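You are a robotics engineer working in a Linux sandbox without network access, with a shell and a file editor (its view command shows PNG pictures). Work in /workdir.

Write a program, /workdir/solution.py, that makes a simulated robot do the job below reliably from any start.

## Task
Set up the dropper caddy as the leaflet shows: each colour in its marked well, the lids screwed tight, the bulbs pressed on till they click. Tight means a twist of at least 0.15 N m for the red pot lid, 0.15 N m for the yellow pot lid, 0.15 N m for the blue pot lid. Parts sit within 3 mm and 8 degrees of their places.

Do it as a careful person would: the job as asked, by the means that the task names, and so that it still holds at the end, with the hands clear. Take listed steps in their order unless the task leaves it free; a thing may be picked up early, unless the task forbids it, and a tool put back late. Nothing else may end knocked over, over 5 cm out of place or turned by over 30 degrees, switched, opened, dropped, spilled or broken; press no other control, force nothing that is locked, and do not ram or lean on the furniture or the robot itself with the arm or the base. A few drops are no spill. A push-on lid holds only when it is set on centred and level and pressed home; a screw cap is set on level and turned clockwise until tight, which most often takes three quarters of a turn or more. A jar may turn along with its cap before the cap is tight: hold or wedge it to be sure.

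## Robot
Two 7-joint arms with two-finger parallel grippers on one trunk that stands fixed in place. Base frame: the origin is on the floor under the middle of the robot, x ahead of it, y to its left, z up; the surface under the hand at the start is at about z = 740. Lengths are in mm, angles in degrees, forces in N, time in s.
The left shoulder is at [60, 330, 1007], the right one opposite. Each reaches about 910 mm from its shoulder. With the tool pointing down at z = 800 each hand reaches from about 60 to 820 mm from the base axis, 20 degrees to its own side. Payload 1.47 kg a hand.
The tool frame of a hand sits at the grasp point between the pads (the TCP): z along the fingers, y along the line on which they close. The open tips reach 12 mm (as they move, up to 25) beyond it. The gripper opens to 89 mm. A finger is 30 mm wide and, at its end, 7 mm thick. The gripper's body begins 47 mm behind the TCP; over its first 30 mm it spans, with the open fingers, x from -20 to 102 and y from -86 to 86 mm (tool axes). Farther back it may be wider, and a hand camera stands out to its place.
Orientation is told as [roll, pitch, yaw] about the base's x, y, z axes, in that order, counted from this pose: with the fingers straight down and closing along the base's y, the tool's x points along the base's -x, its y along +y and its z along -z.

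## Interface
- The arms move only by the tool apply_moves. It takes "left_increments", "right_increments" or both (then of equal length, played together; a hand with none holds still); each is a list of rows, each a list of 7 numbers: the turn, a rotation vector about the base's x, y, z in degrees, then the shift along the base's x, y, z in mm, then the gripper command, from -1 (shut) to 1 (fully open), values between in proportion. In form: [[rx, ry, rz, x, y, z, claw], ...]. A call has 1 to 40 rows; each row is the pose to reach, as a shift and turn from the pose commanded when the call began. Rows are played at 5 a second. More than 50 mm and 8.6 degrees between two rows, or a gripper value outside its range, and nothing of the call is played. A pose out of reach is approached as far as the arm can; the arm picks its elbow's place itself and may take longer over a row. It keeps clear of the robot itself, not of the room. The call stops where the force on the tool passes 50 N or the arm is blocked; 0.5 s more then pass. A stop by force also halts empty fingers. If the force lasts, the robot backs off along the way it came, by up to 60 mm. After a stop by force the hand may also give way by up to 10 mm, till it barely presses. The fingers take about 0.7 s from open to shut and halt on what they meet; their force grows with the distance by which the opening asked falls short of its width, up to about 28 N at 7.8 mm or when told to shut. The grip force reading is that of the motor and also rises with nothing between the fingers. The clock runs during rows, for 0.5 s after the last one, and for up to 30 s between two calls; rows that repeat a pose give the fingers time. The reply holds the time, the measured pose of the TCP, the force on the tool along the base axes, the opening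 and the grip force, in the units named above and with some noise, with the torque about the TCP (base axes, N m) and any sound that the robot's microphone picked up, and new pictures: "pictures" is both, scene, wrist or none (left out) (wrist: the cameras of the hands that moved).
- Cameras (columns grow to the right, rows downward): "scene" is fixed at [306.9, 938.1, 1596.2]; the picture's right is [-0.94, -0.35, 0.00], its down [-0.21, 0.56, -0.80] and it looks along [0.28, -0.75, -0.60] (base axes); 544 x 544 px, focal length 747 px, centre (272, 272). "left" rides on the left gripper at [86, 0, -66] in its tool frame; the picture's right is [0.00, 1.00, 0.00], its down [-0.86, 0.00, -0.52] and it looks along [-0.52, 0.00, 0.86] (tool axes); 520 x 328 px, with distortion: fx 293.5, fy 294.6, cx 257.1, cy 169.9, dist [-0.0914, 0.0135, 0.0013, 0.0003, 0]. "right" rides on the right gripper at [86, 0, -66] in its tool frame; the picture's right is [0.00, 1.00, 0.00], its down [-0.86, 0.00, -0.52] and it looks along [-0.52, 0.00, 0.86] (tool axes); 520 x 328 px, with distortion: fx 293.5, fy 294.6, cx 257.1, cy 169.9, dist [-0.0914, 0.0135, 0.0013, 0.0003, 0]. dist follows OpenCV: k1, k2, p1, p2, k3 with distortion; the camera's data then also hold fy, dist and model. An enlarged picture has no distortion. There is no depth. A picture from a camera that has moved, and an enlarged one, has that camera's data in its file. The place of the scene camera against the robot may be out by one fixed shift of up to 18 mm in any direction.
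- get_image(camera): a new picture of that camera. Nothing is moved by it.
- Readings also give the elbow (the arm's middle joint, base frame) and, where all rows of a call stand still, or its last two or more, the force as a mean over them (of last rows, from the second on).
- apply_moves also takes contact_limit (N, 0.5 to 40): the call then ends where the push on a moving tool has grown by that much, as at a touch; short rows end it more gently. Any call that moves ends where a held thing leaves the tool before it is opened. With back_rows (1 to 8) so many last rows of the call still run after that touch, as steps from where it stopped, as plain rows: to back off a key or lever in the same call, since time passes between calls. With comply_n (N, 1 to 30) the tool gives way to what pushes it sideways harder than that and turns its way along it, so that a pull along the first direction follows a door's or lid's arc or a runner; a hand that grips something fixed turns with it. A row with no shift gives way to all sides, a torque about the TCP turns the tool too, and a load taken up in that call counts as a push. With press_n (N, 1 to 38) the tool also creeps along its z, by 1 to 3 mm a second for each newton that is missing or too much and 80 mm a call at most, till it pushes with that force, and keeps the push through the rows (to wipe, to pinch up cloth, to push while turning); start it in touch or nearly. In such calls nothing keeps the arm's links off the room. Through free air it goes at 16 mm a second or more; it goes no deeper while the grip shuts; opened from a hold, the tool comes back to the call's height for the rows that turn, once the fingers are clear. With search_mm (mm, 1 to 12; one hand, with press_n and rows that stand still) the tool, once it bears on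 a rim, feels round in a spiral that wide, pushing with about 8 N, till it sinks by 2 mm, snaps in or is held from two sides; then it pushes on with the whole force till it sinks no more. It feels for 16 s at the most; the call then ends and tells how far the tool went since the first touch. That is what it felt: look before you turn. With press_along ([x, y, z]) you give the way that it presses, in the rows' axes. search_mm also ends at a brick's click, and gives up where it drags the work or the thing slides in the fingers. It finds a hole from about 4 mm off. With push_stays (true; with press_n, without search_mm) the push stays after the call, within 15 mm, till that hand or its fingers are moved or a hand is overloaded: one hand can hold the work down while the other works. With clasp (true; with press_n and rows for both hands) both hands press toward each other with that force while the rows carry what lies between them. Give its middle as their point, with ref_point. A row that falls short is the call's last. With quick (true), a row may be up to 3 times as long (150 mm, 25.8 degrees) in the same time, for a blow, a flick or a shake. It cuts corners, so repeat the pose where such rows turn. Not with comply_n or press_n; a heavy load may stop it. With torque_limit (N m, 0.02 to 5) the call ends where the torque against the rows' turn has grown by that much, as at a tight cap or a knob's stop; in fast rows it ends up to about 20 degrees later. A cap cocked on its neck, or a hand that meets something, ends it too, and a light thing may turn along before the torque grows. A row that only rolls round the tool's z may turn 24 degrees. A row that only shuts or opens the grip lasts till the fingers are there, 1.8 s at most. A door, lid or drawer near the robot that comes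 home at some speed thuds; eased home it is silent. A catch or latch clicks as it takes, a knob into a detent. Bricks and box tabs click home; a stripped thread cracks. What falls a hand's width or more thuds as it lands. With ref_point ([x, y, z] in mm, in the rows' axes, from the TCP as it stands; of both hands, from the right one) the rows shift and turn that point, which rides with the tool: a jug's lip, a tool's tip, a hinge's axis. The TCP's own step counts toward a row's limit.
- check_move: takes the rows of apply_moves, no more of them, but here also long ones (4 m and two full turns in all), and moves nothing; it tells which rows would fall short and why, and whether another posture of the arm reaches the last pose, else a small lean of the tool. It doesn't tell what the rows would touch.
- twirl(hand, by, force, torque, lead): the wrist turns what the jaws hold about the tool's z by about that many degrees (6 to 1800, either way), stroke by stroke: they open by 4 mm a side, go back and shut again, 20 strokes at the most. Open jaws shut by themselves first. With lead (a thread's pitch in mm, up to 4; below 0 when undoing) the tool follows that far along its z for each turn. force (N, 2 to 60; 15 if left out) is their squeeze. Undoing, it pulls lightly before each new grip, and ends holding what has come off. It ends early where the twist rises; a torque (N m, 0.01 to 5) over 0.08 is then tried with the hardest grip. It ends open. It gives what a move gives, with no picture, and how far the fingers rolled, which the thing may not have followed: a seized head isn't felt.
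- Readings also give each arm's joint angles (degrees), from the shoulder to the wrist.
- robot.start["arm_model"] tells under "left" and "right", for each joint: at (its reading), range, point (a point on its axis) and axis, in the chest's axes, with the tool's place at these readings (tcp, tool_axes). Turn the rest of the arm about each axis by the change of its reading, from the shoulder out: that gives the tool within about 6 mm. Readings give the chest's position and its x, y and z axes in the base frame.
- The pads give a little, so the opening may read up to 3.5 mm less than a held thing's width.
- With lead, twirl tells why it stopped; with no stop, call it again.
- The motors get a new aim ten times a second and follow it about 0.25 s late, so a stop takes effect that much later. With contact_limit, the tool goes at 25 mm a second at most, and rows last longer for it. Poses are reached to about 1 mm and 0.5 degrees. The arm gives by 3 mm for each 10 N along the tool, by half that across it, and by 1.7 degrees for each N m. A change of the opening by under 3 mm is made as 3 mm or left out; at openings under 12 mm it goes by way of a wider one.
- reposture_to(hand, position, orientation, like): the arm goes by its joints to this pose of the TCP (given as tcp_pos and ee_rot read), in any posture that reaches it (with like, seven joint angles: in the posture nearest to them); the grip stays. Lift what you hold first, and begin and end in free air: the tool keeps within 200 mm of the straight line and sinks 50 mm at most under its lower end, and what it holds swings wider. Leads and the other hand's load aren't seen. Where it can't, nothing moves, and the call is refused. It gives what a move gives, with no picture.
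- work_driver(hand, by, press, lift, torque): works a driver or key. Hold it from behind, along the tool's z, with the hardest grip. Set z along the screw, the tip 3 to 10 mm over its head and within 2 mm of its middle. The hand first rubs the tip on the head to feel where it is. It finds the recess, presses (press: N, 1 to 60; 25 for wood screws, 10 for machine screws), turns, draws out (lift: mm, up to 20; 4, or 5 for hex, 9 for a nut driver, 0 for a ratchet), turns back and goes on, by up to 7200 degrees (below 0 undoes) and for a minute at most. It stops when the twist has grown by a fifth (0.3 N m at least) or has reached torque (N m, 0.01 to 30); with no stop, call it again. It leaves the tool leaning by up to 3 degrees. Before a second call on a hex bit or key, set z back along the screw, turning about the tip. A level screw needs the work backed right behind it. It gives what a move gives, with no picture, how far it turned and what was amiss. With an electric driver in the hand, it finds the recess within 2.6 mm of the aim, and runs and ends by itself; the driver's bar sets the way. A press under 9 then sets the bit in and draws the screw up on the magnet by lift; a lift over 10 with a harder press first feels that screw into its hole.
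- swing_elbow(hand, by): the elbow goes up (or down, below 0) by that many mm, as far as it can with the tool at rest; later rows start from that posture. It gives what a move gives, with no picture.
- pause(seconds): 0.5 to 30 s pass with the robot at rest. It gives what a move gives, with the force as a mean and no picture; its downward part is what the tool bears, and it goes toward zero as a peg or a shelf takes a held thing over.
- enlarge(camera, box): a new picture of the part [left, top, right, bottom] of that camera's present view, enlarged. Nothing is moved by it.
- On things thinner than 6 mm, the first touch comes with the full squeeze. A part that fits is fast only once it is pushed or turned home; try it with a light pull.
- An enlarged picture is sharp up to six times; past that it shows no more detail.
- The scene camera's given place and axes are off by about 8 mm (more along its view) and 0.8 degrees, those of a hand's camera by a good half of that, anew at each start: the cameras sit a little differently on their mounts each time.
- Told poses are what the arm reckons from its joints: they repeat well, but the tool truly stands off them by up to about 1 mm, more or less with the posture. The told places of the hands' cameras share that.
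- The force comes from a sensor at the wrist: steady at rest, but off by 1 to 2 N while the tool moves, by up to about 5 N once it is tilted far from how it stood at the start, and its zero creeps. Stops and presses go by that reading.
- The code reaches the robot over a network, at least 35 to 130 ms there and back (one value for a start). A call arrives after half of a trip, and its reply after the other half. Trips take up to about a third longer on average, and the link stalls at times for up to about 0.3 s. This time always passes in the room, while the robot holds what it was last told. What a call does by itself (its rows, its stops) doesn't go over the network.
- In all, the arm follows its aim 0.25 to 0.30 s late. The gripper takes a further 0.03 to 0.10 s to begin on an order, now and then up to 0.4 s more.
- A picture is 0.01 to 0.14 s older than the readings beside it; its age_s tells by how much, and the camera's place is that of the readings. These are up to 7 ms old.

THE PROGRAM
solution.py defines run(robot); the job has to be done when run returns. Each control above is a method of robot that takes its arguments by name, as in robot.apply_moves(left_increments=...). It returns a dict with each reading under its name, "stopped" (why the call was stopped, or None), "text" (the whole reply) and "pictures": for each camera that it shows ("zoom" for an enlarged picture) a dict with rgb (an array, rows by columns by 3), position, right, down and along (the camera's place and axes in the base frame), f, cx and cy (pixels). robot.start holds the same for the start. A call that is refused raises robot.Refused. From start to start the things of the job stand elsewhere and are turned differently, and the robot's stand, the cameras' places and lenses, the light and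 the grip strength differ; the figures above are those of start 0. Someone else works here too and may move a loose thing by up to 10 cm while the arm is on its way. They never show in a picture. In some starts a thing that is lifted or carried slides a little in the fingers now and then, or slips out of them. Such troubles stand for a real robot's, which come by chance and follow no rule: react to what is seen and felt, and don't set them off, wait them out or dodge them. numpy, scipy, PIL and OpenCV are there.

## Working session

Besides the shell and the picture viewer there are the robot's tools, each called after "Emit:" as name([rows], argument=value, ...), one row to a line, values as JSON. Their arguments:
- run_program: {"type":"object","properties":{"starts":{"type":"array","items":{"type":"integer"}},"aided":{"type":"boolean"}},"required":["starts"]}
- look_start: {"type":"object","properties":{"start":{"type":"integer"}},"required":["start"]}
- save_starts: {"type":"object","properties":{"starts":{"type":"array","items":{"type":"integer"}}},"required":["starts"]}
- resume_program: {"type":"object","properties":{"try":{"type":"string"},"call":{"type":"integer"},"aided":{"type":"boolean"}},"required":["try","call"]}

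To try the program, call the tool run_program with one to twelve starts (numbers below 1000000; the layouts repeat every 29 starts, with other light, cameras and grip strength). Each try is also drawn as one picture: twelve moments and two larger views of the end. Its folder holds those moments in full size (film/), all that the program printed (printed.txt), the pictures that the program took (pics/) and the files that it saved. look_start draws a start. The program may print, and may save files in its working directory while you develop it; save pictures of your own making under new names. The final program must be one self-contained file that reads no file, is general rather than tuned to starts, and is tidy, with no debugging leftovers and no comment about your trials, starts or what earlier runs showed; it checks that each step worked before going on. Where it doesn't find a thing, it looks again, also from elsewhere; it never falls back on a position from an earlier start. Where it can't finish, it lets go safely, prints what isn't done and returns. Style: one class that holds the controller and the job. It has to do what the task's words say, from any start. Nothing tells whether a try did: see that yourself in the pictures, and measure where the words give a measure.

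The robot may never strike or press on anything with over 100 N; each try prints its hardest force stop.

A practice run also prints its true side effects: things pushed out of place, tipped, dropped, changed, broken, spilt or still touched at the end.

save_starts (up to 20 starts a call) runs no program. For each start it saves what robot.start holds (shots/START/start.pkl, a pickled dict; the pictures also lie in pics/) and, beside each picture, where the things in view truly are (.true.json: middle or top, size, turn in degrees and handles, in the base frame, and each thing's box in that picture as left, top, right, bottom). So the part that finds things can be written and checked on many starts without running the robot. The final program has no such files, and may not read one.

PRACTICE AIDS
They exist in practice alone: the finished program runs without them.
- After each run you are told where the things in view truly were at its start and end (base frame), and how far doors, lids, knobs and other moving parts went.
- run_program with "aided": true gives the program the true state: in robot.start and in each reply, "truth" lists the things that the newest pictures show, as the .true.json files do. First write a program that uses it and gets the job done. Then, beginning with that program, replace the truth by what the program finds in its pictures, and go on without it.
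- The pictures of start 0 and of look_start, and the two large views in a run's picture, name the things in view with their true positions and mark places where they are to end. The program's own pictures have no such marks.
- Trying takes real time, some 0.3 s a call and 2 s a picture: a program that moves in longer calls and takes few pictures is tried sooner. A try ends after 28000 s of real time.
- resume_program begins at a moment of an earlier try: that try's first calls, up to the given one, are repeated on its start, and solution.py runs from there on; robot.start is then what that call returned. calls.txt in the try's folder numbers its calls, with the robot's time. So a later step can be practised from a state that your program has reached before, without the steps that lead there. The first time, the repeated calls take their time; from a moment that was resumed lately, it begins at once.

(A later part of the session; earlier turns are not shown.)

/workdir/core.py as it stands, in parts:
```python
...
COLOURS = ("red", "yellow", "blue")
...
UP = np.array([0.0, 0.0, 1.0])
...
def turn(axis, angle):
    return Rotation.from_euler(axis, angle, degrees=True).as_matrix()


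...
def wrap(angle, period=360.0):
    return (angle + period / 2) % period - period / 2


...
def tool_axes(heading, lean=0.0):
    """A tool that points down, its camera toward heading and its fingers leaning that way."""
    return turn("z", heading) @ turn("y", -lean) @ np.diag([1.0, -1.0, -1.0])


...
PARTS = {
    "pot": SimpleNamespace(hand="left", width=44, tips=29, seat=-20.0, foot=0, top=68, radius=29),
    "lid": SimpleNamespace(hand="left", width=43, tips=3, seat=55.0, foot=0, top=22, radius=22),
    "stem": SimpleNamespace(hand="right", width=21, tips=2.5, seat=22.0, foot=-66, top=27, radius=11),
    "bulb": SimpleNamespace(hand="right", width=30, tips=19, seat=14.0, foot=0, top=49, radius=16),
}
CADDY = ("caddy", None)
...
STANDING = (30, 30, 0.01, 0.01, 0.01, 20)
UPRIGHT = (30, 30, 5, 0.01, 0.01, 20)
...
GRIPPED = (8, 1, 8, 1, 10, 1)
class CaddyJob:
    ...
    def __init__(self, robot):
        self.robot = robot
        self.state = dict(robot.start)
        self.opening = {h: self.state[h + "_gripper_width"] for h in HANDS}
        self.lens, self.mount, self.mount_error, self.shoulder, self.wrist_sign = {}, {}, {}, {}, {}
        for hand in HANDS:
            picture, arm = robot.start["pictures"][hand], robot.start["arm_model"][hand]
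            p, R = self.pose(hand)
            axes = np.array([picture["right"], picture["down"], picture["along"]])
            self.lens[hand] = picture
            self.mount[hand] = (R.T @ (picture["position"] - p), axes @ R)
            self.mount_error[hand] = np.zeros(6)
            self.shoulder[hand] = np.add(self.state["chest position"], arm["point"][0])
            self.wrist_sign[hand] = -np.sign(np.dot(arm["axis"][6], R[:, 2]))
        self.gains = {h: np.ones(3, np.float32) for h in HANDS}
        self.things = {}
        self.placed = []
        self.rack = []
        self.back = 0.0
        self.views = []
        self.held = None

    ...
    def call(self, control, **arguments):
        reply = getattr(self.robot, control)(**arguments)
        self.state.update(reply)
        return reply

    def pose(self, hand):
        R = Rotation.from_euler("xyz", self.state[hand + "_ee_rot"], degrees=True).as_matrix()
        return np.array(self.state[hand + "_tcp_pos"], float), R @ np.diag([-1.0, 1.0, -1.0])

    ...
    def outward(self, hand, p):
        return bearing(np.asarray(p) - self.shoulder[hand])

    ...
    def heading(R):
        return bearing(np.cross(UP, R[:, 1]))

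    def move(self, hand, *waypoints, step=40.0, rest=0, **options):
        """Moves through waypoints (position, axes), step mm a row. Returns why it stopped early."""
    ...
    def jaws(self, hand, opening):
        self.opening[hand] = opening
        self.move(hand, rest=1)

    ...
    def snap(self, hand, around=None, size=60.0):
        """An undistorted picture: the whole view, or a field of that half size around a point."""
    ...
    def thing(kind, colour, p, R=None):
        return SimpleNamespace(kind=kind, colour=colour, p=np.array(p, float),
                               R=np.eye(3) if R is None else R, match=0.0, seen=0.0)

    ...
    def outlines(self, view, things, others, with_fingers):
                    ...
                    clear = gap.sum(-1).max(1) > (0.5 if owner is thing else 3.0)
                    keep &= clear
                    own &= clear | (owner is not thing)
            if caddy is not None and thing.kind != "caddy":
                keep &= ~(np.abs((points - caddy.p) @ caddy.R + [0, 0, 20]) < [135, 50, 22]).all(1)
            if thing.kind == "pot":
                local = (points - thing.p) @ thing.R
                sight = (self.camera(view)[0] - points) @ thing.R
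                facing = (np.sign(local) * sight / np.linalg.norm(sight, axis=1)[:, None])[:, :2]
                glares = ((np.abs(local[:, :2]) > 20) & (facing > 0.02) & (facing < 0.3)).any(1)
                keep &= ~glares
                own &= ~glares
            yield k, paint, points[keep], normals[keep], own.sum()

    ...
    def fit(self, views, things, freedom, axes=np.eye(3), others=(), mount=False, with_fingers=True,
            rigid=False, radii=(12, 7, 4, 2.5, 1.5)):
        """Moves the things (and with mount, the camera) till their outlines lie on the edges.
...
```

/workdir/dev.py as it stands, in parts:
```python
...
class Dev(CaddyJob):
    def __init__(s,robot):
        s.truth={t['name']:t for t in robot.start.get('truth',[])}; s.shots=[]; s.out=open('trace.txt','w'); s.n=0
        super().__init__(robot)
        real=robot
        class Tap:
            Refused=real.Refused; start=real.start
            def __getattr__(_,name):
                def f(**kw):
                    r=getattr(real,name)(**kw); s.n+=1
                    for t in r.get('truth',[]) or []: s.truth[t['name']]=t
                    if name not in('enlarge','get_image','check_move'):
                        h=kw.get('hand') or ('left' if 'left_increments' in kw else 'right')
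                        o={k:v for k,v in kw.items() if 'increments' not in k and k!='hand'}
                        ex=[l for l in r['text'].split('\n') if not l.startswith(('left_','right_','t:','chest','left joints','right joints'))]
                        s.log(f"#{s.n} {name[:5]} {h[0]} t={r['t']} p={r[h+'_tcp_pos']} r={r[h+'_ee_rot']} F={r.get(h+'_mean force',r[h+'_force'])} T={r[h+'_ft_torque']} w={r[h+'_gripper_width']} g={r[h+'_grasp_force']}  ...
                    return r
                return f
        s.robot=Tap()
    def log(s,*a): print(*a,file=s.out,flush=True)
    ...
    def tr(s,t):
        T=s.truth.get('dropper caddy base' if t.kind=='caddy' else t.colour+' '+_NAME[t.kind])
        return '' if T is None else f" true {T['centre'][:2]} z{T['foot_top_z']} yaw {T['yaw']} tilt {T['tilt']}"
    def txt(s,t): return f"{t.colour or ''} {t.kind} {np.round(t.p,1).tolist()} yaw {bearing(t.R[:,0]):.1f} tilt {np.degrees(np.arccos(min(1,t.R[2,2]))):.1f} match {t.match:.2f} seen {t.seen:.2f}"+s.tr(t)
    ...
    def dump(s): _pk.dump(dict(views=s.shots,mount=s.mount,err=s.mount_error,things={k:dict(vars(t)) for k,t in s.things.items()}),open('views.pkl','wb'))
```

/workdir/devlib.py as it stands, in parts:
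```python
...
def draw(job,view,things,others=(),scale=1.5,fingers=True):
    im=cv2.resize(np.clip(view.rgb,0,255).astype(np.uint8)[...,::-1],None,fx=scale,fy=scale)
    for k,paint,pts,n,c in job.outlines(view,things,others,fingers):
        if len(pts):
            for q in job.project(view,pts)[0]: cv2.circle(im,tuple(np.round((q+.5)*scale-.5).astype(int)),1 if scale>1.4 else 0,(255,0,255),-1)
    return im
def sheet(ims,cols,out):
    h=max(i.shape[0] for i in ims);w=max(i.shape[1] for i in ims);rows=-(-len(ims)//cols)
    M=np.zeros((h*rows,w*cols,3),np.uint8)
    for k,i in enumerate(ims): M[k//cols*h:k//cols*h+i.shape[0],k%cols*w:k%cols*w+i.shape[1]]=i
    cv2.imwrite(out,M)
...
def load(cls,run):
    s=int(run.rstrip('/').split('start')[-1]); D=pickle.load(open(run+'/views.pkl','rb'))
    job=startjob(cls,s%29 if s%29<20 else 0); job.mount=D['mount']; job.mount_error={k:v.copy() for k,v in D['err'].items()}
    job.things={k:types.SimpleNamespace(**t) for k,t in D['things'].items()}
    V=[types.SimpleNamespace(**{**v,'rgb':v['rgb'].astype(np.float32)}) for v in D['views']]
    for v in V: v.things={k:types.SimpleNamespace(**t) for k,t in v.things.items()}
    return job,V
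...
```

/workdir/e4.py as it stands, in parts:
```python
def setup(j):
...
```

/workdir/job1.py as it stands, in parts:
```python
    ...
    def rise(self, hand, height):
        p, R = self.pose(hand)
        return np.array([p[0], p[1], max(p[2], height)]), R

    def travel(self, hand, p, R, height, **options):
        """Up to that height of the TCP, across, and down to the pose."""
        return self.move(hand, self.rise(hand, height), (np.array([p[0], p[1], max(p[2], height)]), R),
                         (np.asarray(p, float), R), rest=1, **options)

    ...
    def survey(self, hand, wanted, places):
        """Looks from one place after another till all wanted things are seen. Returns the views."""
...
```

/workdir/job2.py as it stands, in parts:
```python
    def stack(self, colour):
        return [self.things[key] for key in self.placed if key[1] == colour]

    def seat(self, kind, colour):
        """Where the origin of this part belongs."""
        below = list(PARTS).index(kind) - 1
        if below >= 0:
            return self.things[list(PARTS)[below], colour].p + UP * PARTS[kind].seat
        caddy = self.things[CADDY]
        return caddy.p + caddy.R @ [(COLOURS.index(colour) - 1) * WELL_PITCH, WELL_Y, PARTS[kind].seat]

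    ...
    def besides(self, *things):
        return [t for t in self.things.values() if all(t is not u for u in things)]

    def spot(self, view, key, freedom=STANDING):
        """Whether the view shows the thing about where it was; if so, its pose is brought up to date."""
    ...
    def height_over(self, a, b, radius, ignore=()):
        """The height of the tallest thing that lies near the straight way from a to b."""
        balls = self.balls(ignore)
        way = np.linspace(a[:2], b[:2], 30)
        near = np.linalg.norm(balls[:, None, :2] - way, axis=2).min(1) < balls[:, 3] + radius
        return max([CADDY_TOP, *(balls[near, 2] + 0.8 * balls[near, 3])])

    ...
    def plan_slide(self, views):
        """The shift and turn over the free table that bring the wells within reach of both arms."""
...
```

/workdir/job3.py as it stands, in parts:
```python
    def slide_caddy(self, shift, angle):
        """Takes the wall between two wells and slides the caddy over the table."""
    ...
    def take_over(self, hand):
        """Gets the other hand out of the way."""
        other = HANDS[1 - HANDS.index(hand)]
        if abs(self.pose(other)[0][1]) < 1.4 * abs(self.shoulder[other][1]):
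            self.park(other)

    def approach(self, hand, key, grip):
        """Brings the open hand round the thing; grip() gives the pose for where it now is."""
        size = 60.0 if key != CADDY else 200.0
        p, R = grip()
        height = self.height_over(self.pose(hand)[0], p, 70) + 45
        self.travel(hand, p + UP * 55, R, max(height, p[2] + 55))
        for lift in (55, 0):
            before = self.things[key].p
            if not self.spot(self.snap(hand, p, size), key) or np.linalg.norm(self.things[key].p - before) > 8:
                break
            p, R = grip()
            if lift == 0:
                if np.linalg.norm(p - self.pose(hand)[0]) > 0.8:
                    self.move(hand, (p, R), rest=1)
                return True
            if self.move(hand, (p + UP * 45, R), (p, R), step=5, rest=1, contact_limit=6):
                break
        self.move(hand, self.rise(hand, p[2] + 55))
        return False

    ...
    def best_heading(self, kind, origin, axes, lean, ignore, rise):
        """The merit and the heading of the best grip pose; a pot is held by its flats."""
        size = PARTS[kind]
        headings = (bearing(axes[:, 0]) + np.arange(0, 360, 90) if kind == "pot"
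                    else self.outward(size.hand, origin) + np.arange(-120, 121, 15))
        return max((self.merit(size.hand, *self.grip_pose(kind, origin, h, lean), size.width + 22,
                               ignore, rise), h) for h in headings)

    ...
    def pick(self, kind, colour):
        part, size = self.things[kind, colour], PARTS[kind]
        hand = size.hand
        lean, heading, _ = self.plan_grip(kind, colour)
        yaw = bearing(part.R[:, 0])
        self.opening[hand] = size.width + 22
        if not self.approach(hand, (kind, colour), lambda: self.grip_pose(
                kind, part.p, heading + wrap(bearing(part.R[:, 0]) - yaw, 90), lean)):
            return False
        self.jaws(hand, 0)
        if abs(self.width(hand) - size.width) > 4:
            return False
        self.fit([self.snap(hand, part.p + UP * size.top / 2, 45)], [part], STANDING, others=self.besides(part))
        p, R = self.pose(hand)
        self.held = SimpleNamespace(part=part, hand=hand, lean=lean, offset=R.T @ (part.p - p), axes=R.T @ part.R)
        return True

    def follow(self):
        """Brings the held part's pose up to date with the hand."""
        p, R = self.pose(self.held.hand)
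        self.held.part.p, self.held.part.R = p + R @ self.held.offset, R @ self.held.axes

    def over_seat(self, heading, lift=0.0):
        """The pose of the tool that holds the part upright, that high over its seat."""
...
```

View /workdir/runs/008_start0/film.png

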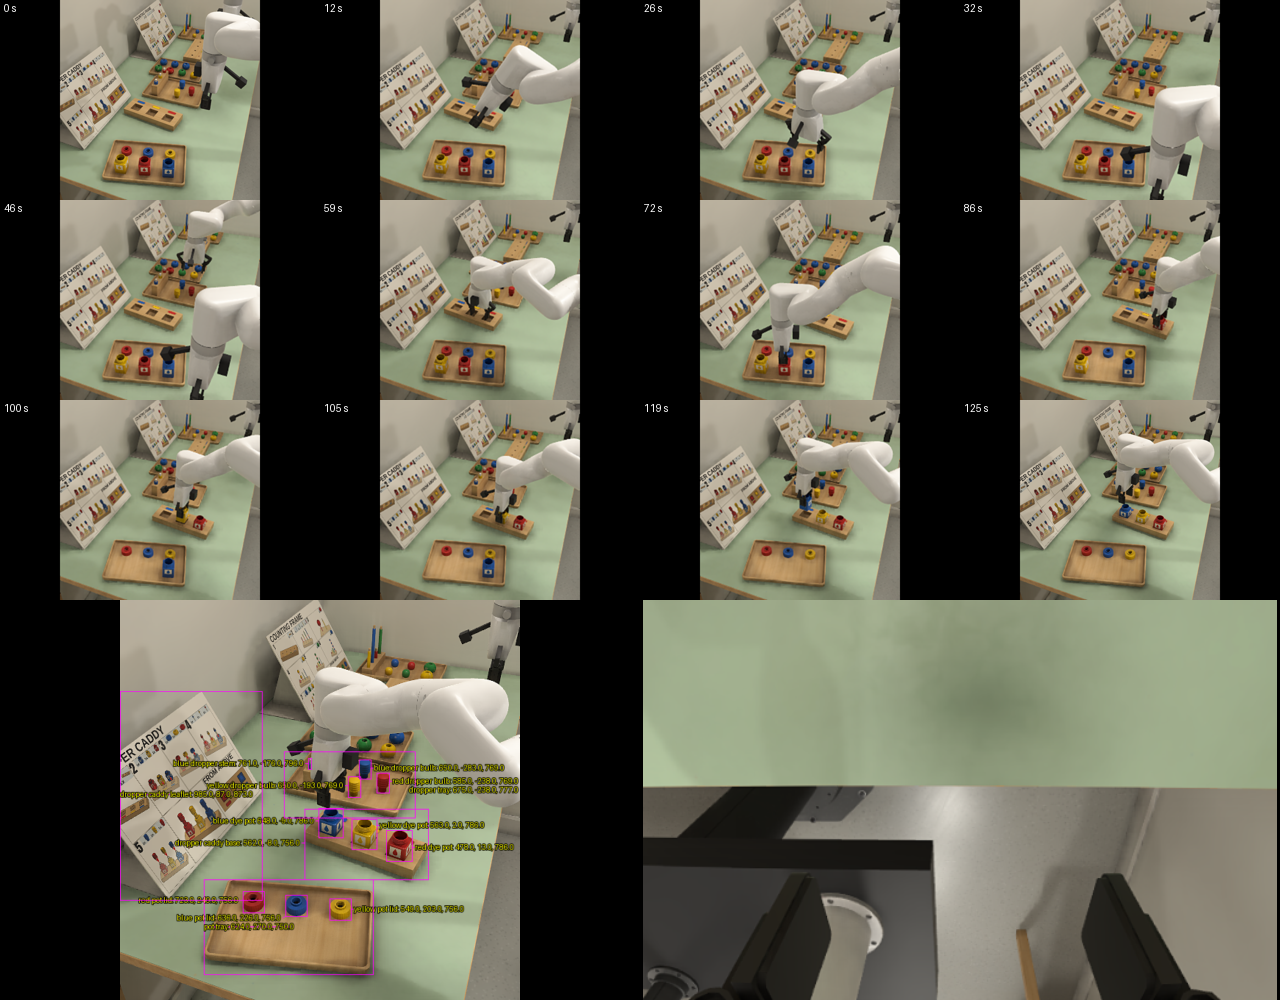

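```bash
cd /workdir && cat > t6.py <<'E'
import sys,numpy as np,devlib as D
from solution import *
job,V=D.load(CaddyJob,sys.argv[1])
ims=[]
for a in sys.argv[2:]:
    i,kind,col=a.split(',')[:3]; v=V[int(i)]
    job.things=v.things; t=v.things[kind,col or None]
    ims.append(D.draw(job,v,[t],[u for u in v.things.values() if u is not t],scale=0.85))
D.sheet(ims,3,'v/a.png')
E
python3 t6.py runs/008_start0 12,pot,red 13,pot,red 14,pot,red 15,pot,red 16,pot,red 17,pot,red 19,pot,yellow 20,pot,yellow 21,pot,yellow
```

```text
(no output)
```

View /workdir/v/a.png

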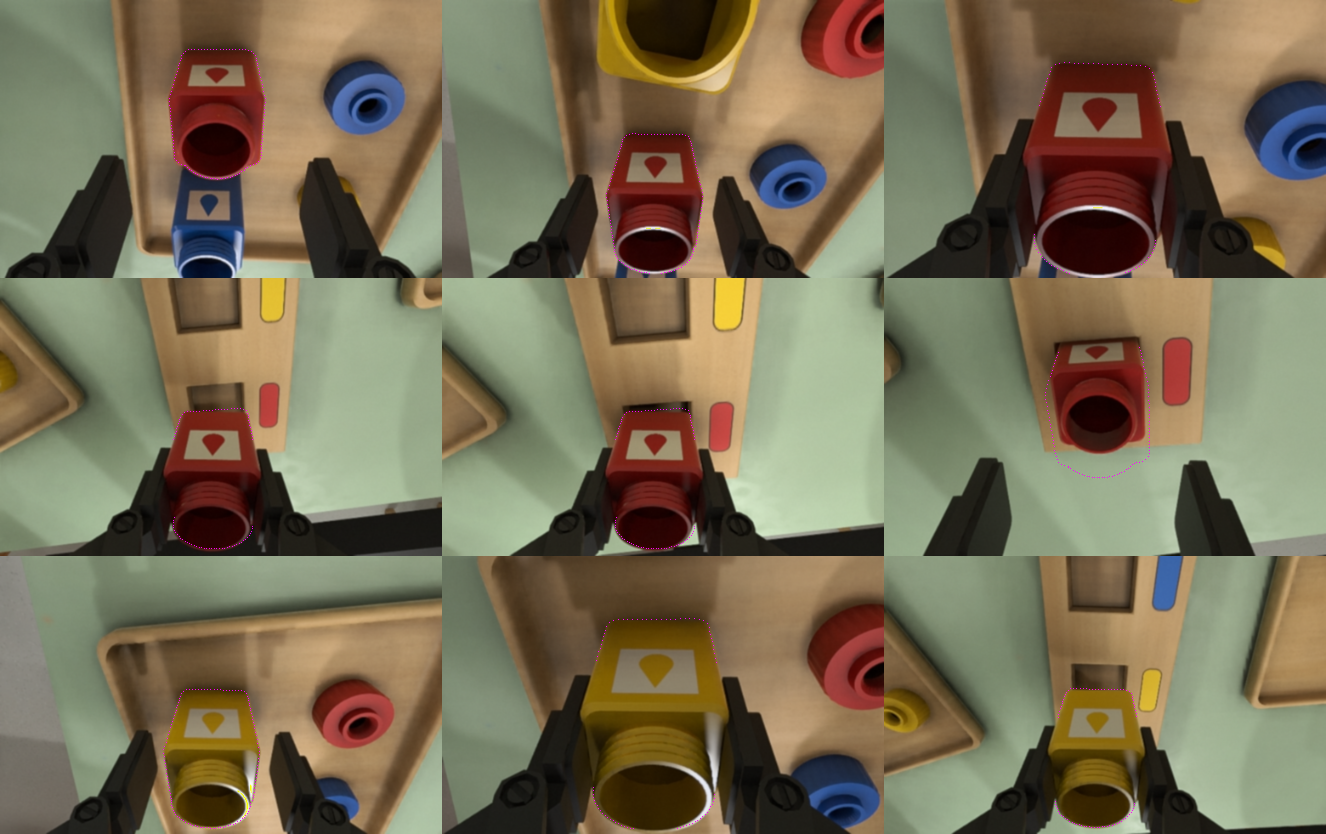

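```bash
cd /workdir
python3 - <<'E'
s=open('core.py').read()
s=s.replace('''                facing = (np.sign(local) * sight / np.linalg.norm(sight, axis=1)[:, None])[:, :2]
                glares = ((np.abs(local[:, :2]) > 20) & (facing > 0.02) & (facing < 0.3)).any(1)
''','''                facing = np.sign(local) * sight / np.linalg.norm(sight, axis=1)[:, None]
                glares = ((np.abs(local) > [20, 20, 67]) & (facing > 0.02) & (facing < [0.3, 0.3, 0.6])).any(1)
''')
open('core.py','w').write(s)
s=open('job3.py').read()
s=s.replace('''        self.fit([self.snap(hand, part.p + UP * size.top / 2, 45)], [part], STANDING, others=self.besides(part))
        p, R = self.pose(hand)
''','''        p, R = self.pose(hand)
        part.p = part.p - R[:, 1] * (R[:, 1] @ (part.p - p))
        part.R = turn("z", self.heading(R))
''')
s=s.replace('''            before = self.things[key].p
            if not self.spot(self.snap(hand, p, size), key) or np.linalg.norm(self.things[key].p - before) > 8:
                break
''','''            before = self.things[key].p
            if not self.spot(self.snap(hand, p, size), key) or np.linalg.norm(self.things[key].p - before) > 8:
                break
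''')
open('job3.py','w').write(s)
s=open('dev.py').read()
s+='''    def check(s,name):
        d={k:v for k,v in vars(s).items() if k not in('robot','out','shots')}
        _pk.dump(d,open(f'ck_{name}.pkl','wb')); s.log('CHECKPOINT',name,'call',s.n); print('checkpoint',name,s.n)
    @classmethod
    def resume(cls,robot,path):
        d=_pk.load(open(path,'rb')); s=cls.__new__(cls); vars(s).update(d); s.shots=[]; s.out=open('trace.txt','w'); s.tap(robot); return s
'''
s=s.replace('''        super().__init__(robot)
        real=robot
''','''        super().__init__(robot); s.tap(robot)
    def tap(s,real):
''').replace("{' | '.join(ex)[:260]}","{' | '.join(ex).replace('the commanded pose now lies on the row','').replace('the force on the tool changed by as much as was asked','TOUCH')[:300]}")
open('dev.py','w').write(s)
E
sed -n '1,/^def run/p' e4.py | sed '$d' > e0.py
cat >> e0.py <<'E'
def slide(j):
    m=j.plan_slide(j.views); j.log('slide',m,j.back)
    if np.abs(m).max()>0:
        for k in range(3):
            ok=j.slide_caddy(np.array([m[0],m[1],0]),m[2]); j.log('slid',ok)
            if ok: break
            j.survey('left',[CADDY],[j.things[CADDY].p[:2]])
def put(j,kind,c,lifts,over=6):
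    h=PARTS[kind].hand; j.take_over(h)
    ok=j.pick(kind,c); j.log('pick',kind,c,ok)
    if not ok: raise SystemExit
    part=j.held.part; j.snap(h,part.p+UP*10,45)
    hd=j.best_heading(kind,j.seat(kind,c),j.things[CADDY].R,j.held.lean,[part,j.things[CADDY],*j.stack(c)],55)[1]
    p,R=j.over_seat(hd,lifts[0])
    z=max(j.height_over(part.p,p,50,[part]),part.p[2])+12-PARTS[kind].foot+(j.pose(h)[0][2]-part.p[2])
    j.log('stop',j.travel(h,p,R,z)); j.follow()
    for l in lifts[1:]:
        v=j.snap(h); j.spot(v,CADDY)
        for t in j.stack(c)[-1:]: j.spot(j.snap(h,t.p+UP*PARTS[t.kind].top,50),(t.kind,c))
        t=j.thing(kind,c,part.p,part.R); j.log('  held',j.txt(part)); j.fit([j.snap(h,part.p+UP*10,45)],[t],GRIPPED,axes=j.pose(h)[1],with_fingers=False)
        j.move(h,j.over_seat(hd,l),step=15,rest=1); j.follow()
    j.move(h,j.over_seat(hd,-over),step=3,contact_limit=5); j.follow(); j.log('  held',j.txt(part), j.seat(kind,c))
    return part,hd
def done(j,kind,c):
    h=PARTS[kind].hand; part=j.held.part
    j.jaws(h,PARTS[kind].width+18); j.held=None; j.placed.append((kind,c))
    j.move(h,j.rise(h,j.pose(h)[0][2]+60),rest=1); j.spot(j.snap(h,part.p+UP*20),(kind,c),UPRIGHT)
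E
cat > e5.py <<'E'
def run(robot):
    j=Dev(robot)
    try:
        setup(j); slide(j)
        for c in COLOURS: put(j,'pot',c,(60,24)); done(j,'pot',c)
        j.check('pots')
        part,hd=put(j,'lid','red',(55,18))
        j.check('lid')
        h='left'
        for stroke in range(3):
            for k in range(4):
                p,R=j.pose(h)
                if j.heading(R) is None: pass
                if abs(wrap(j.heading(R)-40-j.outward(h,p)))>130: break
                rows=[[0,0,-4.0*(i+1),0,0,0,-1] for i in range(10)]
                r=j.call('apply_moves',left_increments=rows,press_n=8,torque_limit=0.25,pictures='wrist')
                j.log('   ',j.txt(part),'|',j.txt(j.things[CADDY]))
                if r['stopped']: j.check('tight'); return
            j.jaws(h,60); p,R=j.pose(h)
            j.move(h,(p,tool_axes(j.outward(h,p)+110)),rest=1); j.jaws(h,0)
    finally: j.dump()
E
cat > mk.sh <<'E'
#!/bin/sh
cd /workdir; cat core.py job1.py job2.py job3.py $(ls job[4-9].py 2>/dev/null) dev.py "$@" > solution.py && python3 -c "import solution"
E
chmod +x mk.sh; ./mk.sh e0.py e5.py
```

```text
(no output)
```

Emit:
run_program(starts=[13], aided=true)

```text
start 13: the program ran to its end; ended at 182 s after 102 calls; force stops 0; side effects: caddy pot red is still touched; caddy lid red is still touched; picture: runs/009_start13/film.png
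truly, at the start (base frame, mm): dropper caddy base middle [586.0, 175.0, 756.0], turned -3.0 degrees; red dye pot middle [669.0, 432.0, 779.0], turned -88.0 degrees; red dropper stem middle [753.0, -178.0, 796.0], turned -85.0 degrees; yellow dye pot middle [759.0, 428.0, 779.0], turned -98.0 degrees; yellow dropper stem middle [748.0, -117.0, 796.0], turned -85.0 degrees; blue dye pot middle [579.0, 435.0, 779.0], turned -89.0 degrees; blue dropper stem middle [742.0, -55.0, 796.0], turned -85.0 degrees; red pot lid middle [755.0, 340.0, 756.0], turned -92.0 degrees; red dropper bulb middle [572.0, -133.0, 769.0], turned -85.0 degrees; yellow pot lid middle [575.0, 347.0, 756.0], turned -92.0 degrees; yellow dropper bulb middle [633.0, -82.0, 769.0], turned -85.0 degrees; blue pot lid middle [665.0, 344.0, 756.0], turned -92.0 degrees; blue dropper bulb middle [641.0, -172.0, 769.0], turned -85.0 degrees; blue dough bead middle [564.0, -396.0, 762.0], turned -129.0 degrees; counting frame base middle [633.0, -630.0, 758.0], turned -90.0 degrees; blue dough bead middle [643.0, -398.0, 762.0], turned 12.0 degrees
truly, at the end (base frame, mm): dropper caddy base middle [487.0, 106.0, 756.0], turned -3.0 degrees; red dye pot middle [403.0, 121.0, 786.0], turned -95.0 degrees; red dropper stem middle [753.0, -178.0, 796.0], turned -85.0 degrees; yellow dye pot middle [488.0, 116.0, 786.0], turned -93.0 degrees; yellow dropper stem middle [748.0, -117.0, 796.0], turned -85.0 degrees; blue dye pot middle [573.0, 112.0, 786.0], turned -93.0 degrees; blue dropper stem middle [742.0, -55.0, 796.0], turned -85.0 degrees; red pot lid middle [403.0, 121.0, 820.0], turned -111.0 degrees; red dropper bulb middle [572.0, -133.0, 769.0], turned -85.0 degrees; yellow pot lid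 middle [575.0, 347.0, 756.0], turned -92.0 degrees; yellow dropper bulb middle [633.0, -82.0, 769.0], turned -85.0 degrees; blue pot lid middle [665.0, 344.0, 756.0], turned -92.0 degrees; blue dropper bulb middle [641.0, -172.0, 769.0], turned -85.0 degrees; pot tray middle [667.0, 389.0, 750.0], turned -92.0 degrees; dropper tray middle [662.0, -125.0, 777.0], turned -85.0 degrees; green dough bead middle [642.0, -315.0, 762.0], turned -176.0 degrees
checkpoint pots 75
checkpoint lid 88
checkpoint tight 102
```

```bash
cd /workdir && sed -n '/^CHECKPOINT pots/,$p' runs/009_start13/trace.txt | cut -c1-300; grep -E "held|fit .* pot" runs/009_start13/trace.txt | sed -n '4,12p' | cut -c1-200
```

```text
CHECKPOINT pots call 75
#76 apply l t=129.6 p=[754.3, 340.2, 825.7] r=[0.0, -0.1, -133.9] F=[-0.2, -0.5, -0.1] T=[0.05, -0.02, 0.01] w=64.8 g=0.0 j7=58.6  
#77 snap left view 31
   fit red lid [754.7, 340.5, 745.0] yaw 5.5 tilt 0.0 match 1.00 seen 1.00 true [755.0, 340.0] z[745.0, 767.0] yaw -92.0 tilt 0
#78 apply l t=132.8 p=[755.3, 340.3, 771.8] r=[0.1, -0.1, -134.4] F=[0.0, -0.3, 0.1] T=[0.03, 0.0, 0.0] w=64.8 g=0.1 j7=59.2 {'contact_limit': 6} 
#79 snap left view 32
   fit red lid [754.1, 339.8, 745.0] yaw 3.6 tilt 0.0 match 1.00 seen 1.00 true [755.0, 340.0] z[745.0, 767.0] yaw -92.0 tilt 0
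#80 apply l t=134.0 p=[753.9, 339.7, 771.6] r=[0.1, -0.1, -135.9] F=[0.0, -0.1, 0.0] T=[0.0, 0.0, 0.0] w=64.8 g=0.1 j7=58.0  
#81 apply l t=135.4 p=[754.0, 339.8, 771.7] r=[0.1, -0.1, -135.9] F=[-0.06, -0.18, -0.02] T=[-0.01, 0.0, 0.0] w=42.5 g=27.7 j7=58.0  
pick lid red True
#82 snap left view 33
#83 apply l t=139.3 p=[401.5, 122.5, 888.0] r=[0.0, 0.2, 148.6] F=[-0.26, -0.17, -0.09] T=[-0.01, 0.07, 0.0] w=42.5 g=27.6 j7=20.8  
stop None
#84 snap left view 34
   fit  caddy [486.8, 107.4, 772.0] yaw -3.4 tilt 0.0 match 1.00 seen 0.20 true [487.0, 107.0] z[740.0, 772.0] yaw -3.0 tilt 0
#85 snap left view 35
   fit red pot [403.0, 122.1, 751.5] yaw -3.6 tilt 0.1 match 1.00 seen 0.55 true [403.0, 121.0] z[752.0, 820.0] yaw -94.0 tilt 0
  held red lid [401.7, 122.4, 861.3] yaw -31.4 tilt 0.3 match 1.00 seen 0.51 true [403.0, 121.0] z[862.0, 884.0] yaw -168.0 tilt 1
#86 snap left view 36
   fit red lid [401.6, 122.3, 861.6] yaw -31.4 tilt 1.9 match 0.66 seen 1.00 true [403.0, 121.0] z[862.0, 884.0] yaw -168.0 tilt 1
#87 apply l t=141.2 p=[403.0, 121.9, 851.5] r=[0.0, -0.1, 148.6] F=[-0.3, -0.2, -0.1] T=[0.01, -0.05, 0.01] w=42.5 g=28.2 j7=17.5  
#88 apply l t=142.8 p=[402.7, 121.5, 844.6] r=[0.0, -0.1, 148.6] F=[-0.8, -0.3, 1.2] T=[0.05, 0.0, 0.01] w=42.5 g=27.5 j7=16.9 {'contact_limit': 5} stopped in row 5 (left hand): TOUCH; 's line, as far along as the tool got
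  held red lid [402.8, 121.5, 817.9] yaw -31.4 tilt 0.1 match 1.00 seen 0.51 true [404.0, 120.0] z[818.0, 840.0] yaw -168.0 tilt 0 [402.98458845 122.08435354 806.53509322]
CHECKPOINT lid call 88
#89 apply l t=145.4 p=[403.6, 122.2, 836.9] r=[0.1, -0.6, 108.5] F=[-2.9, 2.3, 9.0] T=[0.16, 0.17, 0.04] w=42.5 g=27.3 j7=-15.0 {'press_n': 8, 'torque_limit': 0.25, 'pictures': 'wrist'} 
    red lid [402.8, 121.5, 817.9] yaw -31.4 tilt 0.1 match 1.00 seen 0.51 true [404.0, 120.0] z[811.0, 833.0] yaw 152.0 tilt 0 |  caddy [486.8, 107.4, 772.0] yaw -3.4 tilt 0.0 match 1.00 seen 0.20 true [487.0, 107.0] z[740.0, 772.0] yaw -3.0 tilt 0
#90 apply l t=148.0 p=[403.9, 122.1, 836.7] r=[0.3, -0.3, 69.0] F=[-1.3, 3.4, 8.6] T=[0.18, 0.07, 0.02] w=42.5 g=28.2 j7=-47.4 {'press_n': 8, 'torque_limit': 0.25, 'pictures': 'wrist'} 
    red lid [402.8, 121.5, 817.9] yaw -31.4 tilt 0.1 match 1.00 seen 0.51 true [404.0, 120.0] z[810.0, 833.0] yaw 113.0 tilt 0 |  caddy [486.8, 107.4, 772.0] yaw -3.4 tilt 0.0 match 1.00 seen 0.20 true [487.0, 107.0] z[740.0, 772.0] yaw -3.0 tilt 0
#91 apply l t=150.6 p=[404.2, 121.7, 836.3] r=[0.3, -0.3, 28.6] F=[-0.1, 1.0, 7.7] T=[0.11, 0.11, 0.04] w=42.5 g=28.0 j7=-82.2 {'press_n': 8, 'torque_limit': 0.25, 'pictures': 'wrist'} 
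    red lid [402.8, 121.5, 817.9] yaw -31.4 tilt 0.1 match 1.00 seen 0.51 true [403.0, 121.0] z[810.0, 832.0] yaw 72.0 tilt 0 |  caddy [486.8, 107.4, 772.0] yaw -3.4 tilt 0.0 match 1.00 seen 0.20 true [487.0, 106.0] z[740.0, 772.0] yaw -3.0 tilt 0
#92 apply l t=152.4 p=[404.2, 121.7, 836.5] r=[0.3, -0.3, 28.6] F=[-0.41, -0.29, 0.39] T=[0.04, 0.01, 0.0] w=59.5 g=0.1 j7=-82.2  
#93 apply l t=159.0 p=[403.2, 121.8, 833.4] r=[-0.1, 0.0, -101.2] F=[-0.2, -0.7, 0.3] T=[0.09, -0.03, 0.0] w=59.5 g=0.1 j7=87.9  
#94 apply l t=160.4 p=[403.1, 121.9, 833.4] r=[-0.1, 0.0, -101.2] F=[-0.27, -0.47, 0.15] T=[0.08, -0.01, 0.0] w=43.2 g=27.4 j7=87.9  
#95 apply l t=163.0 p=[404.2, 121.5, 833.1] r=[-0.5, 0.0, -141.0] F=[-2.0, 0.2, 7.8] T=[0.08, 0.14, 0.03] w=43.2 g=27.9 j7=58.2 {'press_n': 8, 'torque_limit': 0.25, 'pictures': 'wrist'} 
    red lid [402.8, 121.5, 817.9] yaw -31.4 tilt 0.1 match 1.00 seen 0.51 true [404.0, 120.0] z[810.0, 832.0] yaw 33.0 tilt 0 |  caddy [486.8, 107.4, 772.0] yaw -3.4 tilt 0.0 match 1.00 seen 0.20 true [487.0, 106.0] z[740.0, 772.0] yaw -3.0 tilt 0
#96 apply l t=165.7 p=[404.2, 121.1, 832.7] r=[-0.3, 0.2, 178.9] F=[-1.3, -0.2, 5.7] T=[0.11, 0.04, 0.04] w=43.2 g=28.1 j7=28.5 {'press_n': 8, 'torque_limit': 0.25, 'pictures': 'wrist'} 
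    red lid [402.8, 121.5, 817.9] yaw -31.4 tilt 0.1 match 1.00 seen 0.51 true [404.0, 121.0] z[809.0, 832.0] yaw -7.0 tilt 0 |  caddy [486.8, 107.4, 772.0] yaw -3.4 tilt 0.0 match 1.00 seen 0.20 true [487.0, 106.0] z[740.0, 772.0] yaw -3.0 tilt 0
#97 apply l t=168.3 p=[404.0, 121.2, 832.2] r=[0.0, 0.1, 139.1] F=[-2.8, -1.3, 6.4] T=[0.15, 0.06, 0.03] w=43.2 g=27.6 j7=-10.5 {'press_n': 8, 'torque_limit': 0.25, 'pictures': 'wrist'} 
    red lid [402.8, 121.5, 817.9] yaw -31.4 tilt 0.1 match 1.00 seen 0.51 true [404.0, 121.0] z[809.0, 831.0] yaw -47.0 tilt 0 |  caddy [486.8, 107.4, 772.0] yaw -3.4 tilt 0.0 match 1.00 seen 0.20 true [487.0, 106.0] z[740.0, 772.0] yaw -3.0 tilt 0
#98 apply l t=170.9 p=[403.5, 120.8, 831.8] r=[0.1, 0.3, 99.2] F=[-3.0, -0.6, 8.6] T=[0.18, 0.18, 0.03] w=43.2 g=27.2 j7=-50.5 {'press_n': 8, 'torque_limit': 0.25, 'pictures': 'wrist'} 
    red lid [402.8, 121.5, 817.9] yaw -31.4 tilt 0.1 match 1.00 seen 0.51 true [404.0, 121.0] z[809.0, 831.0] yaw -87.0 tilt 0 |  caddy [486.8, 107.4, 772.0] yaw -3.4 tilt 0.0 match 1.00 seen 0.20 true [487.0, 106.0] z[740.0, 772.0] yaw -3.0 tilt 0
#99 apply l t=172.6 p=[403.4, 121.0, 831.7] r=[-0.1, 0.3, 99.2] F=[-0.13, -0.65, 0.2] T=[0.1, 0.0, -0.01] w=60.5 g=0.1 j7=-49.8  
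#100 apply l t=177.4 p=[403.4, 122.5, 828.8] r=[0.0, -0.1, -101.7] F=[0.3, -0.1, 0.1] T=[0.0, 0.03, 0.01] w=60.5 g=0.1 j7=98.3  
#101 apply l t=178.8 p=[403.8, 121.8, 829.9] r=[-0.4, -0.1, -101.7] F=[-1.27, -0.15, 2.78] T=[0.13, 0.07, -0.03] w=42.0 g=27.9 j7=98.2  
#102 apply l t=181.7 p=[403.7, 122.2, 829.8] r=[-0.4, -0.2, -125.8] F=[0.3, -0.4, 0.3] T=[0.04, 0.03, 0.01] w=42.0 g=27.4 j7=80.3 {'press_n': 8, 'torque_limit': 0.25, 'pictures': 'wrist'} stopped in row 7 (left hand): the torque grew by the amount asked; the commanded pose is now the measured one
    red lid [402.8, 121.5, 817.9] yaw -31.4 tilt 0.1 match 1.00 seen 0.51 true [403.0, 121.0] z[809.0, 831.0] yaw -111.0 tilt 0 |  caddy [486.8, 107.4, 772.0] yaw -3.4 tilt 0.0 match 1.00 seen 0.20 true [487.0, 106.0] z[740.0, 772.0] yaw -3.0 tilt 0
CHECKPOINT tight call 102
   fit red pot [667.7, 432.4, 745.0] yaw 2.2 tilt 0.0 match 1.00 seen 1.00 true [669.0, 432.0] z[745.0, 813.0] yaw -88.0 tilt 0
   fit red pot [668.0, 432.2, 745.0] yaw 2.8 tilt 0.0 match 0.84 seen 1.00 true [669.0, 432.0] z[745.0, 813.0] yaw -88.0 tilt 0
  held red pot [402.7, 122.6, 811.8] yaw -3.2 tilt 0.3 match 0.99 seen 0.64 true [404.0, 122.0] z[812.0, 880.0] yaw -93.0 tilt 0
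   fit red pot [402.5, 123.1, 812.2] yaw -4.6 tilt 1.4 match 0.63 seen 1.00 true [404.0, 122.0] z[812.0, 880.0] yaw -93.0 tilt 0
  held red pot [402.3, 121.6, 752.0] yaw -3.5 tilt 0.1 match 0.99 seen 0.64 true [403.0, 121.0] z[752.0, 820.0] yaw -94.0 tilt 0 [402.06587159 121.94312453 752.00058323]
   fit red pot [402.2, 121.8, 751.5] yaw -3.3 tilt 0.1 match 1.00 seen 0.73 true [403.0, 121.0] z[752.0, 820.0] yaw -94.0 tilt 0
   fit yellow pot [758.0, 428.8, 745.0] yaw -7.8 tilt 0.0 match 1.00 seen 1.00 true [759.0, 428.0] z[745.0, 813.0] yaw -98.0 tilt 0
   fit yellow pot [758.4, 428.5, 745.0] yaw -8.1 tilt 0.0 match 0.95 seen 1.00 true [759.0, 428.0] z[745.0, 813.0] yaw -98.0 tilt 0
  held yellow pot [487.0, 117.0, 812.3] yaw -3.6 tilt 0.2 match 0.92 seen 0.37 true [487.0, 117.0] z[812.0, 880.0] yaw -94.0 tilt 0
```

```bash
cd /workdir && cat > e6.py <<'E'
def run(robot):
    j=Dev.resume(robot,'/workdir/runs/009_start13/ck_tight.pkl')
    try:
        h='left'; part=j.held.part
        j.jaws(h,60); p,R=j.pose(h); q=np.array([403.3,121.8,809+6+23.6])
        for k in range(2): j.move(h,(q,tool_axes(j.outward(h,p)+60)),rest=1)
        j.jaws(h,0)
        for k in range(14):
            r=j.call('apply_moves',left_increments=[[0,0,-1.5,0,0,0,-1]]*2,pictures='wrist' if k%3==0 else None) if k%3==0 else j.call('apply_moves',left_increments=[[0,0,-1.5,0,0,0,-1]]*2)
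            if k%3==0: j.log('   ',j.tr(part),'|',j.tr(j.things['pot','red']),'|',j.tr(j.things[CADDY]))
        j.log(r['text'])
        j.jaws(h,60); j.move(h,j.rise(h,900))
    finally: j.dump()
E
./mk.sh e0.py e6.py
```

```text
(no output)
```

Emit:
resume_program(try="009_start13", call=102, aided=true)

```text
start 13: the program ran to its end; ended at 204 s after 20 calls; force stops 0; side effects: none; picture: runs/010_start13/film.png
truly, at the start (base frame, mm): dropper caddy base middle [586.0, 175.0, 756.0], turned -3.0 degrees; red dye pot middle [669.0, 432.0, 779.0], turned -88.0 degrees; red dropper stem middle [753.0, -178.0, 796.0], turned -85.0 degrees; yellow dye pot middle [759.0, 428.0, 779.0], turned -98.0 degrees; yellow dropper stem middle [748.0, -117.0, 796.0], turned -85.0 degrees; blue dye pot middle [579.0, 435.0, 779.0], turned -89.0 degrees; blue dropper stem middle [742.0, -55.0, 796.0], turned -85.0 degrees; red pot lid middle [755.0, 340.0, 756.0], turned -92.0 degrees; red dropper bulb middle [572.0, -133.0, 769.0], turned -85.0 degrees; yellow pot lid middle [575.0, 347.0, 756.0], turned -92.0 degrees; yellow dropper bulb middle [633.0, -82.0, 769.0], turned -85.0 degrees; blue pot lid middle [665.0, 344.0, 756.0], turned -92.0 degrees; blue dropper bulb middle [641.0, -172.0, 769.0], turned -85.0 degrees; blue dough bead middle [564.0, -396.0, 762.0], turned -129.0 degrees; counting frame base middle [633.0, -630.0, 758.0], turned -90.0 degrees; blue dough bead middle [643.0, -398.0, 762.0], turned 12.0 degrees
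truly, at the end (base frame, mm): dropper caddy base middle [488.0, 106.0, 756.0], turned -3.0 degrees; red dye pot middle [404.0, 121.0, 786.0], turned -95.0 degrees; red dropper stem middle [753.0, -178.0, 796.0], turned -85.0 degrees; yellow dye pot middle [488.0, 116.0, 786.0], turned -93.0 degrees; yellow dropper stem middle [748.0, -117.0, 796.0], turned -85.0 degrees; blue dye pot middle [574.0, 111.0, 786.0], turned -93.0 degrees; blue dropper stem middle [742.0, -55.0, 796.0], turned -85.0 degrees; red pot lid middle [404.0, 121.0, 820.0], turned -130.0 degrees; red dropper bulb middle [572.0, -133.0, 769.0], turned -85.0 degrees; yellow pot lid middle [575.0, 347.0, 756.0], turned -92.0 degrees; yellow dropper bulb middle [633.0, -82.0, 769.0], turned -85.0 degrees; blue pot lid middle [665.0, 344.0, 756.0], turned -92.0 degrees; blue dropper bulb middle [641.0, -172.0, 769.0], turned -85.0 degrees; pot tray middle [667.0, 389.0, 750.0], turned -92.0 degrees; dropper tray middle [662.0, -125.0, 777.0], turned -85.0 degrees; green dough bead middle [642.0, -315.0, 762.0], turned -176.0 degrees
```

```bash
cd /workdir && ls -d runs/01* && cut -c1-220 runs/010*/trace.txt
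```

```text
runs/010_start13
#103 apply l t=182.9 p=[403.4, 122.3, 830.0] r=[-0.4, -0.2, -125.8] F=[-0.2, -0.43, 0.21] T=[0.03, 0.01, 0.0] w=60.5 g=0.1 j7=80.2  
#104 apply l t=184.5 p=[404.4, 121.5, 838.7] r=[0.1, 0.0, -151.1] F=[0.2, -0.2, -0.1] T=[0.02, 0.04, -0.01] w=60.5 g=0.0 j7=64.4  
#105 apply l t=185.6 p=[402.7, 122.3, 837.8] r=[0.0, 0.0, -151.0] F=[0.4, -0.1, 0.2] T=[0.0, 0.08, 0.0] w=60.5 g=0.0 j7=65.0  
#106 apply l t=187.3 p=[402.9, 122.1, 838.1] r=[0.1, 0.0, -151.0] F=[0.35, -0.16, 0.24] T=[0.0, 0.06, 0.0] w=42.8 g=28.0 j7=65.0  
#107 apply l t=188.3 p=[403.1, 122.0, 838.1] r=[0.1, 0.0, -152.5] F=[0.2, -0.6, 0.2] T=[0.0, -0.05, 0.02] w=42.8 g=27.5 j7=63.6 {'pictures': 'wrist'} 
     true [403.0, 121.0] z[809.0, 831.0] yaw -111.0 tilt 0 |  true [403.0, 121.0] z[752.0, 820.0] yaw -94.0 tilt 0 |  true [488.0, 106.0] z[740.0, 772.0] yaw -3.0 tilt 0
#108 apply l t=189.3 p=[403.2, 122.0, 838.1] r=[0.1, -0.1, -154.3] F=[0.4, -0.9, -0.1] T=[0.01, -0.03, 0.02] w=42.8 g=28.1 j7=61.5  
#109 apply l t=190.3 p=[403.2, 121.8, 838.1] r=[0.0, -0.2, -155.8] F=[0.5, -1.1, 0.0] T=[0.0, -0.06, 0.02] w=42.8 g=27.8 j7=59.6  
#110 apply l t=191.3 p=[402.7, 122.0, 838.1] r=[0.1, 0.1, -157.3] F=[1.1, -1.5, 0.6] T=[-0.02, 0.03, 0.03] w=42.8 g=27.2 j7=59.4 {'pictures': 'wrist'} 
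     true [403.0, 121.0] z[809.0, 831.0] yaw -116.0 tilt 0 |  true [403.0, 121.0] z[752.0, 820.0] yaw -94.0 tilt 0 |  true [488.0, 106.0] z[740.0, 772.0] yaw -3.0 tilt 0
#111 apply l t=192.3 p=[402.9, 121.9, 838.1] r=[0.1, 0.1, -158.3] F=[0.9, -1.4, 0.3] T=[0.07, 0.05, 0.04] w=42.8 g=27.0 j7=58.3  
#112 apply l t=193.3 p=[402.8, 121.9, 838.1] r=[0.2, 0.0, -160.0] F=[1.7, -1.3, 0.4] T=[-0.11, 0.0, 0.04] w=42.8 g=27.8 j7=56.5  
#113 apply l t=194.3 p=[402.9, 121.6, 838.0] r=[-0.1, -0.1, -161.5] F=[0.6, -0.4, 0.0] T=[0.03, 0.02, 0.0] w=42.8 g=27.3 j7=54.6 {'pictures': 'wrist'} 
     true [403.0, 121.0] z[809.0, 831.0] yaw -120.0 tilt 0 |  true [403.0, 121.0] z[752.0, 820.0] yaw -94.0 tilt 0 |  true [488.0, 106.0] z[740.0, 772.0] yaw -3.0 tilt 0
#114 apply l t=195.3 p=[403.0, 121.5, 838.0] r=[0.0, 0.0, -163.0] F=[0.4, -1.0, 0.2] T=[0.05, -0.02, 0.03] w=42.8 g=27.8 j7=53.1  
#115 apply l t=196.3 p=[402.7, 121.7, 838.1] r=[0.1, 0.1, -164.5] F=[1.2, -1.4, 0.1] T=[0.04, -0.12, 0.03] w=42.8 g=27.8 j7=52.6  
#116 apply l t=197.3 p=[403.0, 121.5, 838.0] r=[-0.1, -0.2, -165.9] F=[0.8, -1.2, -0.2] T=[-0.03, -0.06, 0.02] w=42.8 g=27.7 j7=49.8 {'pictures': 'wrist'} 
     true [403.0, 121.0] z[809.0, 831.0] yaw -124.0 tilt 0 |  true [403.0, 121.0] z[752.0, 820.0] yaw -95.0 tilt 0 |  true [488.0, 106.0] z[740.0, 772.0] yaw -3.0 tilt 0
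#117 apply l t=198.3 p=[402.7, 121.7, 838.1] r=[0.0, -0.1, -167.4] F=[1.5, -1.2, 0.2] T=[-0.04, -0.08, 0.03] w=42.5 g=27.8 j7=49.3  
#118 apply l t=199.3 p=[402.8, 121.7, 838.0] r=[0.1, -0.1, -168.8] F=[0.6, -0.4, 0.2] T=[-0.01, 0.0, 0.02] w=42.5 g=27.8 j7=47.9  
#119 apply l t=200.3 p=[402.8, 121.6, 838.0] r=[0.1, 0.0, -170.6] F=[0.3, -0.3, -0.1] T=[0.0, 0.01, 0.03] w=42.5 g=27.7 j7=46.2 {'pictures': 'wrist'} 
     true [403.0, 121.0] z[809.0, 831.0] yaw -129.0 tilt 1 |  true [403.0, 121.0] z[752.0, 820.0] yaw -95.0 tilt 1 |  true [488.0, 106.0] z[740.0, 772.0] yaw -3.0 tilt 0
#120 apply l t=201.3 p=[402.8, 121.6, 838.0] r=[0.1, 0.0, -172.1] F=[0.5, -0.6, 0.0] T=[0.07, 0.05, 0.02] w=42.5 g=27.9 j7=44.8  
t: 201.3
left_tcp_pos: [402.8, 121.6, 838.0]
left_ee_rot: [0.1, 0.0, -172.1]
left_force: [0.5, -0.6, 0.0]
left_ft_torque: [0.07, 0.05, 0.02]
left_gripper_width: 42.5
left_grasp_force: 27.9
left_joint angles: [111.7, -4.9, -80.6, 141.4, -7.5, 39.6, 44.8]
left_elbow: [114.1, 325.8, 1300.0]
right_tcp_pos: [369.2, -494.7, 1009.8]
right_ee_rot: [0.2, 0.1, 179.9]
right_force: [-0.2, -0.2, 0.0]
right_ft_torque: [0.02, -0.02, -0.01]
right_gripper_width: 88.8
right_grasp_force: 0.1
right_joint angles: [-136.5, 48.9, 127.7, 131.1, -36.9, 85.0, 6.9]
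right_elbow: [-56.1, -497.1, 1223.9]
left joints allow a turn about the tool's z of: [260.0, -130.0]
chest position: [0.1, 0.0, 1006.8]
chest axes: [[1.0, 0.0, 0.0], [0.0, 1.0, 0.0], [0.0, 0.0, 1.0]]
#121 apply l t=202.5 p=[402.8, 121.6, 838.0] r=[0.1, 0.0, -172.1] F=[0.22, -0.68, 0.02] T=[0.08, 0.04, 0.0] w=59.5 g=0.1 j7=44.8  
#122 apply l t=203.6 p=[402.6, 122.1, 900.8] r=[0.1, 0.0, -172.0] F=[0.0, -0.5, 0.1] T=[0.06, 0.01, 0.0] w=59.5 g=0.1 j7=56.1  
```

```bash
cd /workdir && cat > e6.py <<'E'
def run(robot):
    j=Dev.resume(robot,'/workdir/runs/009_start13/ck_tight.pkl')
    try:
        h='left'; part=j.held.part
        j.jaws(h,60); p,R=j.pose(h); q=np.array([403.3,121.8,809+6+23.6])
        for s in range(3):
            j.move(h,(q,tool_axes(j.outward(h,p)+120)),rest=1)
            j.jaws(h,0)
            for k in range(2):
                r=j.call('apply_moves',left_increments=[[0,0,-3.0*(i+1),0,0,0,-1] for i in range(40)],torque_limit=0.1,pictures='wrist')
                j.log('   ',j.tr(part),'|',j.tr(j.things['pot','red']),'|',j.tr(j.things[CADDY]))
                if r['stopped']: break
            if r['stopped']: break
            j.jaws(h,60)
        j.check('snug')
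        for k in range(16):
            r=j.call('apply_moves',left_increments=[[0,0,-1.5,0,0,0,-1]]*2,**({'pictures':'wrist'} if k%4==3 else {}))
            if k%4==3: j.log('   ',j.tr(part),'|',j.tr(j.things['pot','red']),'|',j.tr(j.things[CADDY]))
        j.jaws(h,60); j.move(h,j.rise(h,900))
    finally: j.dump()
E
./mk.sh e0.py e6.py
```

```text
(no output)
```

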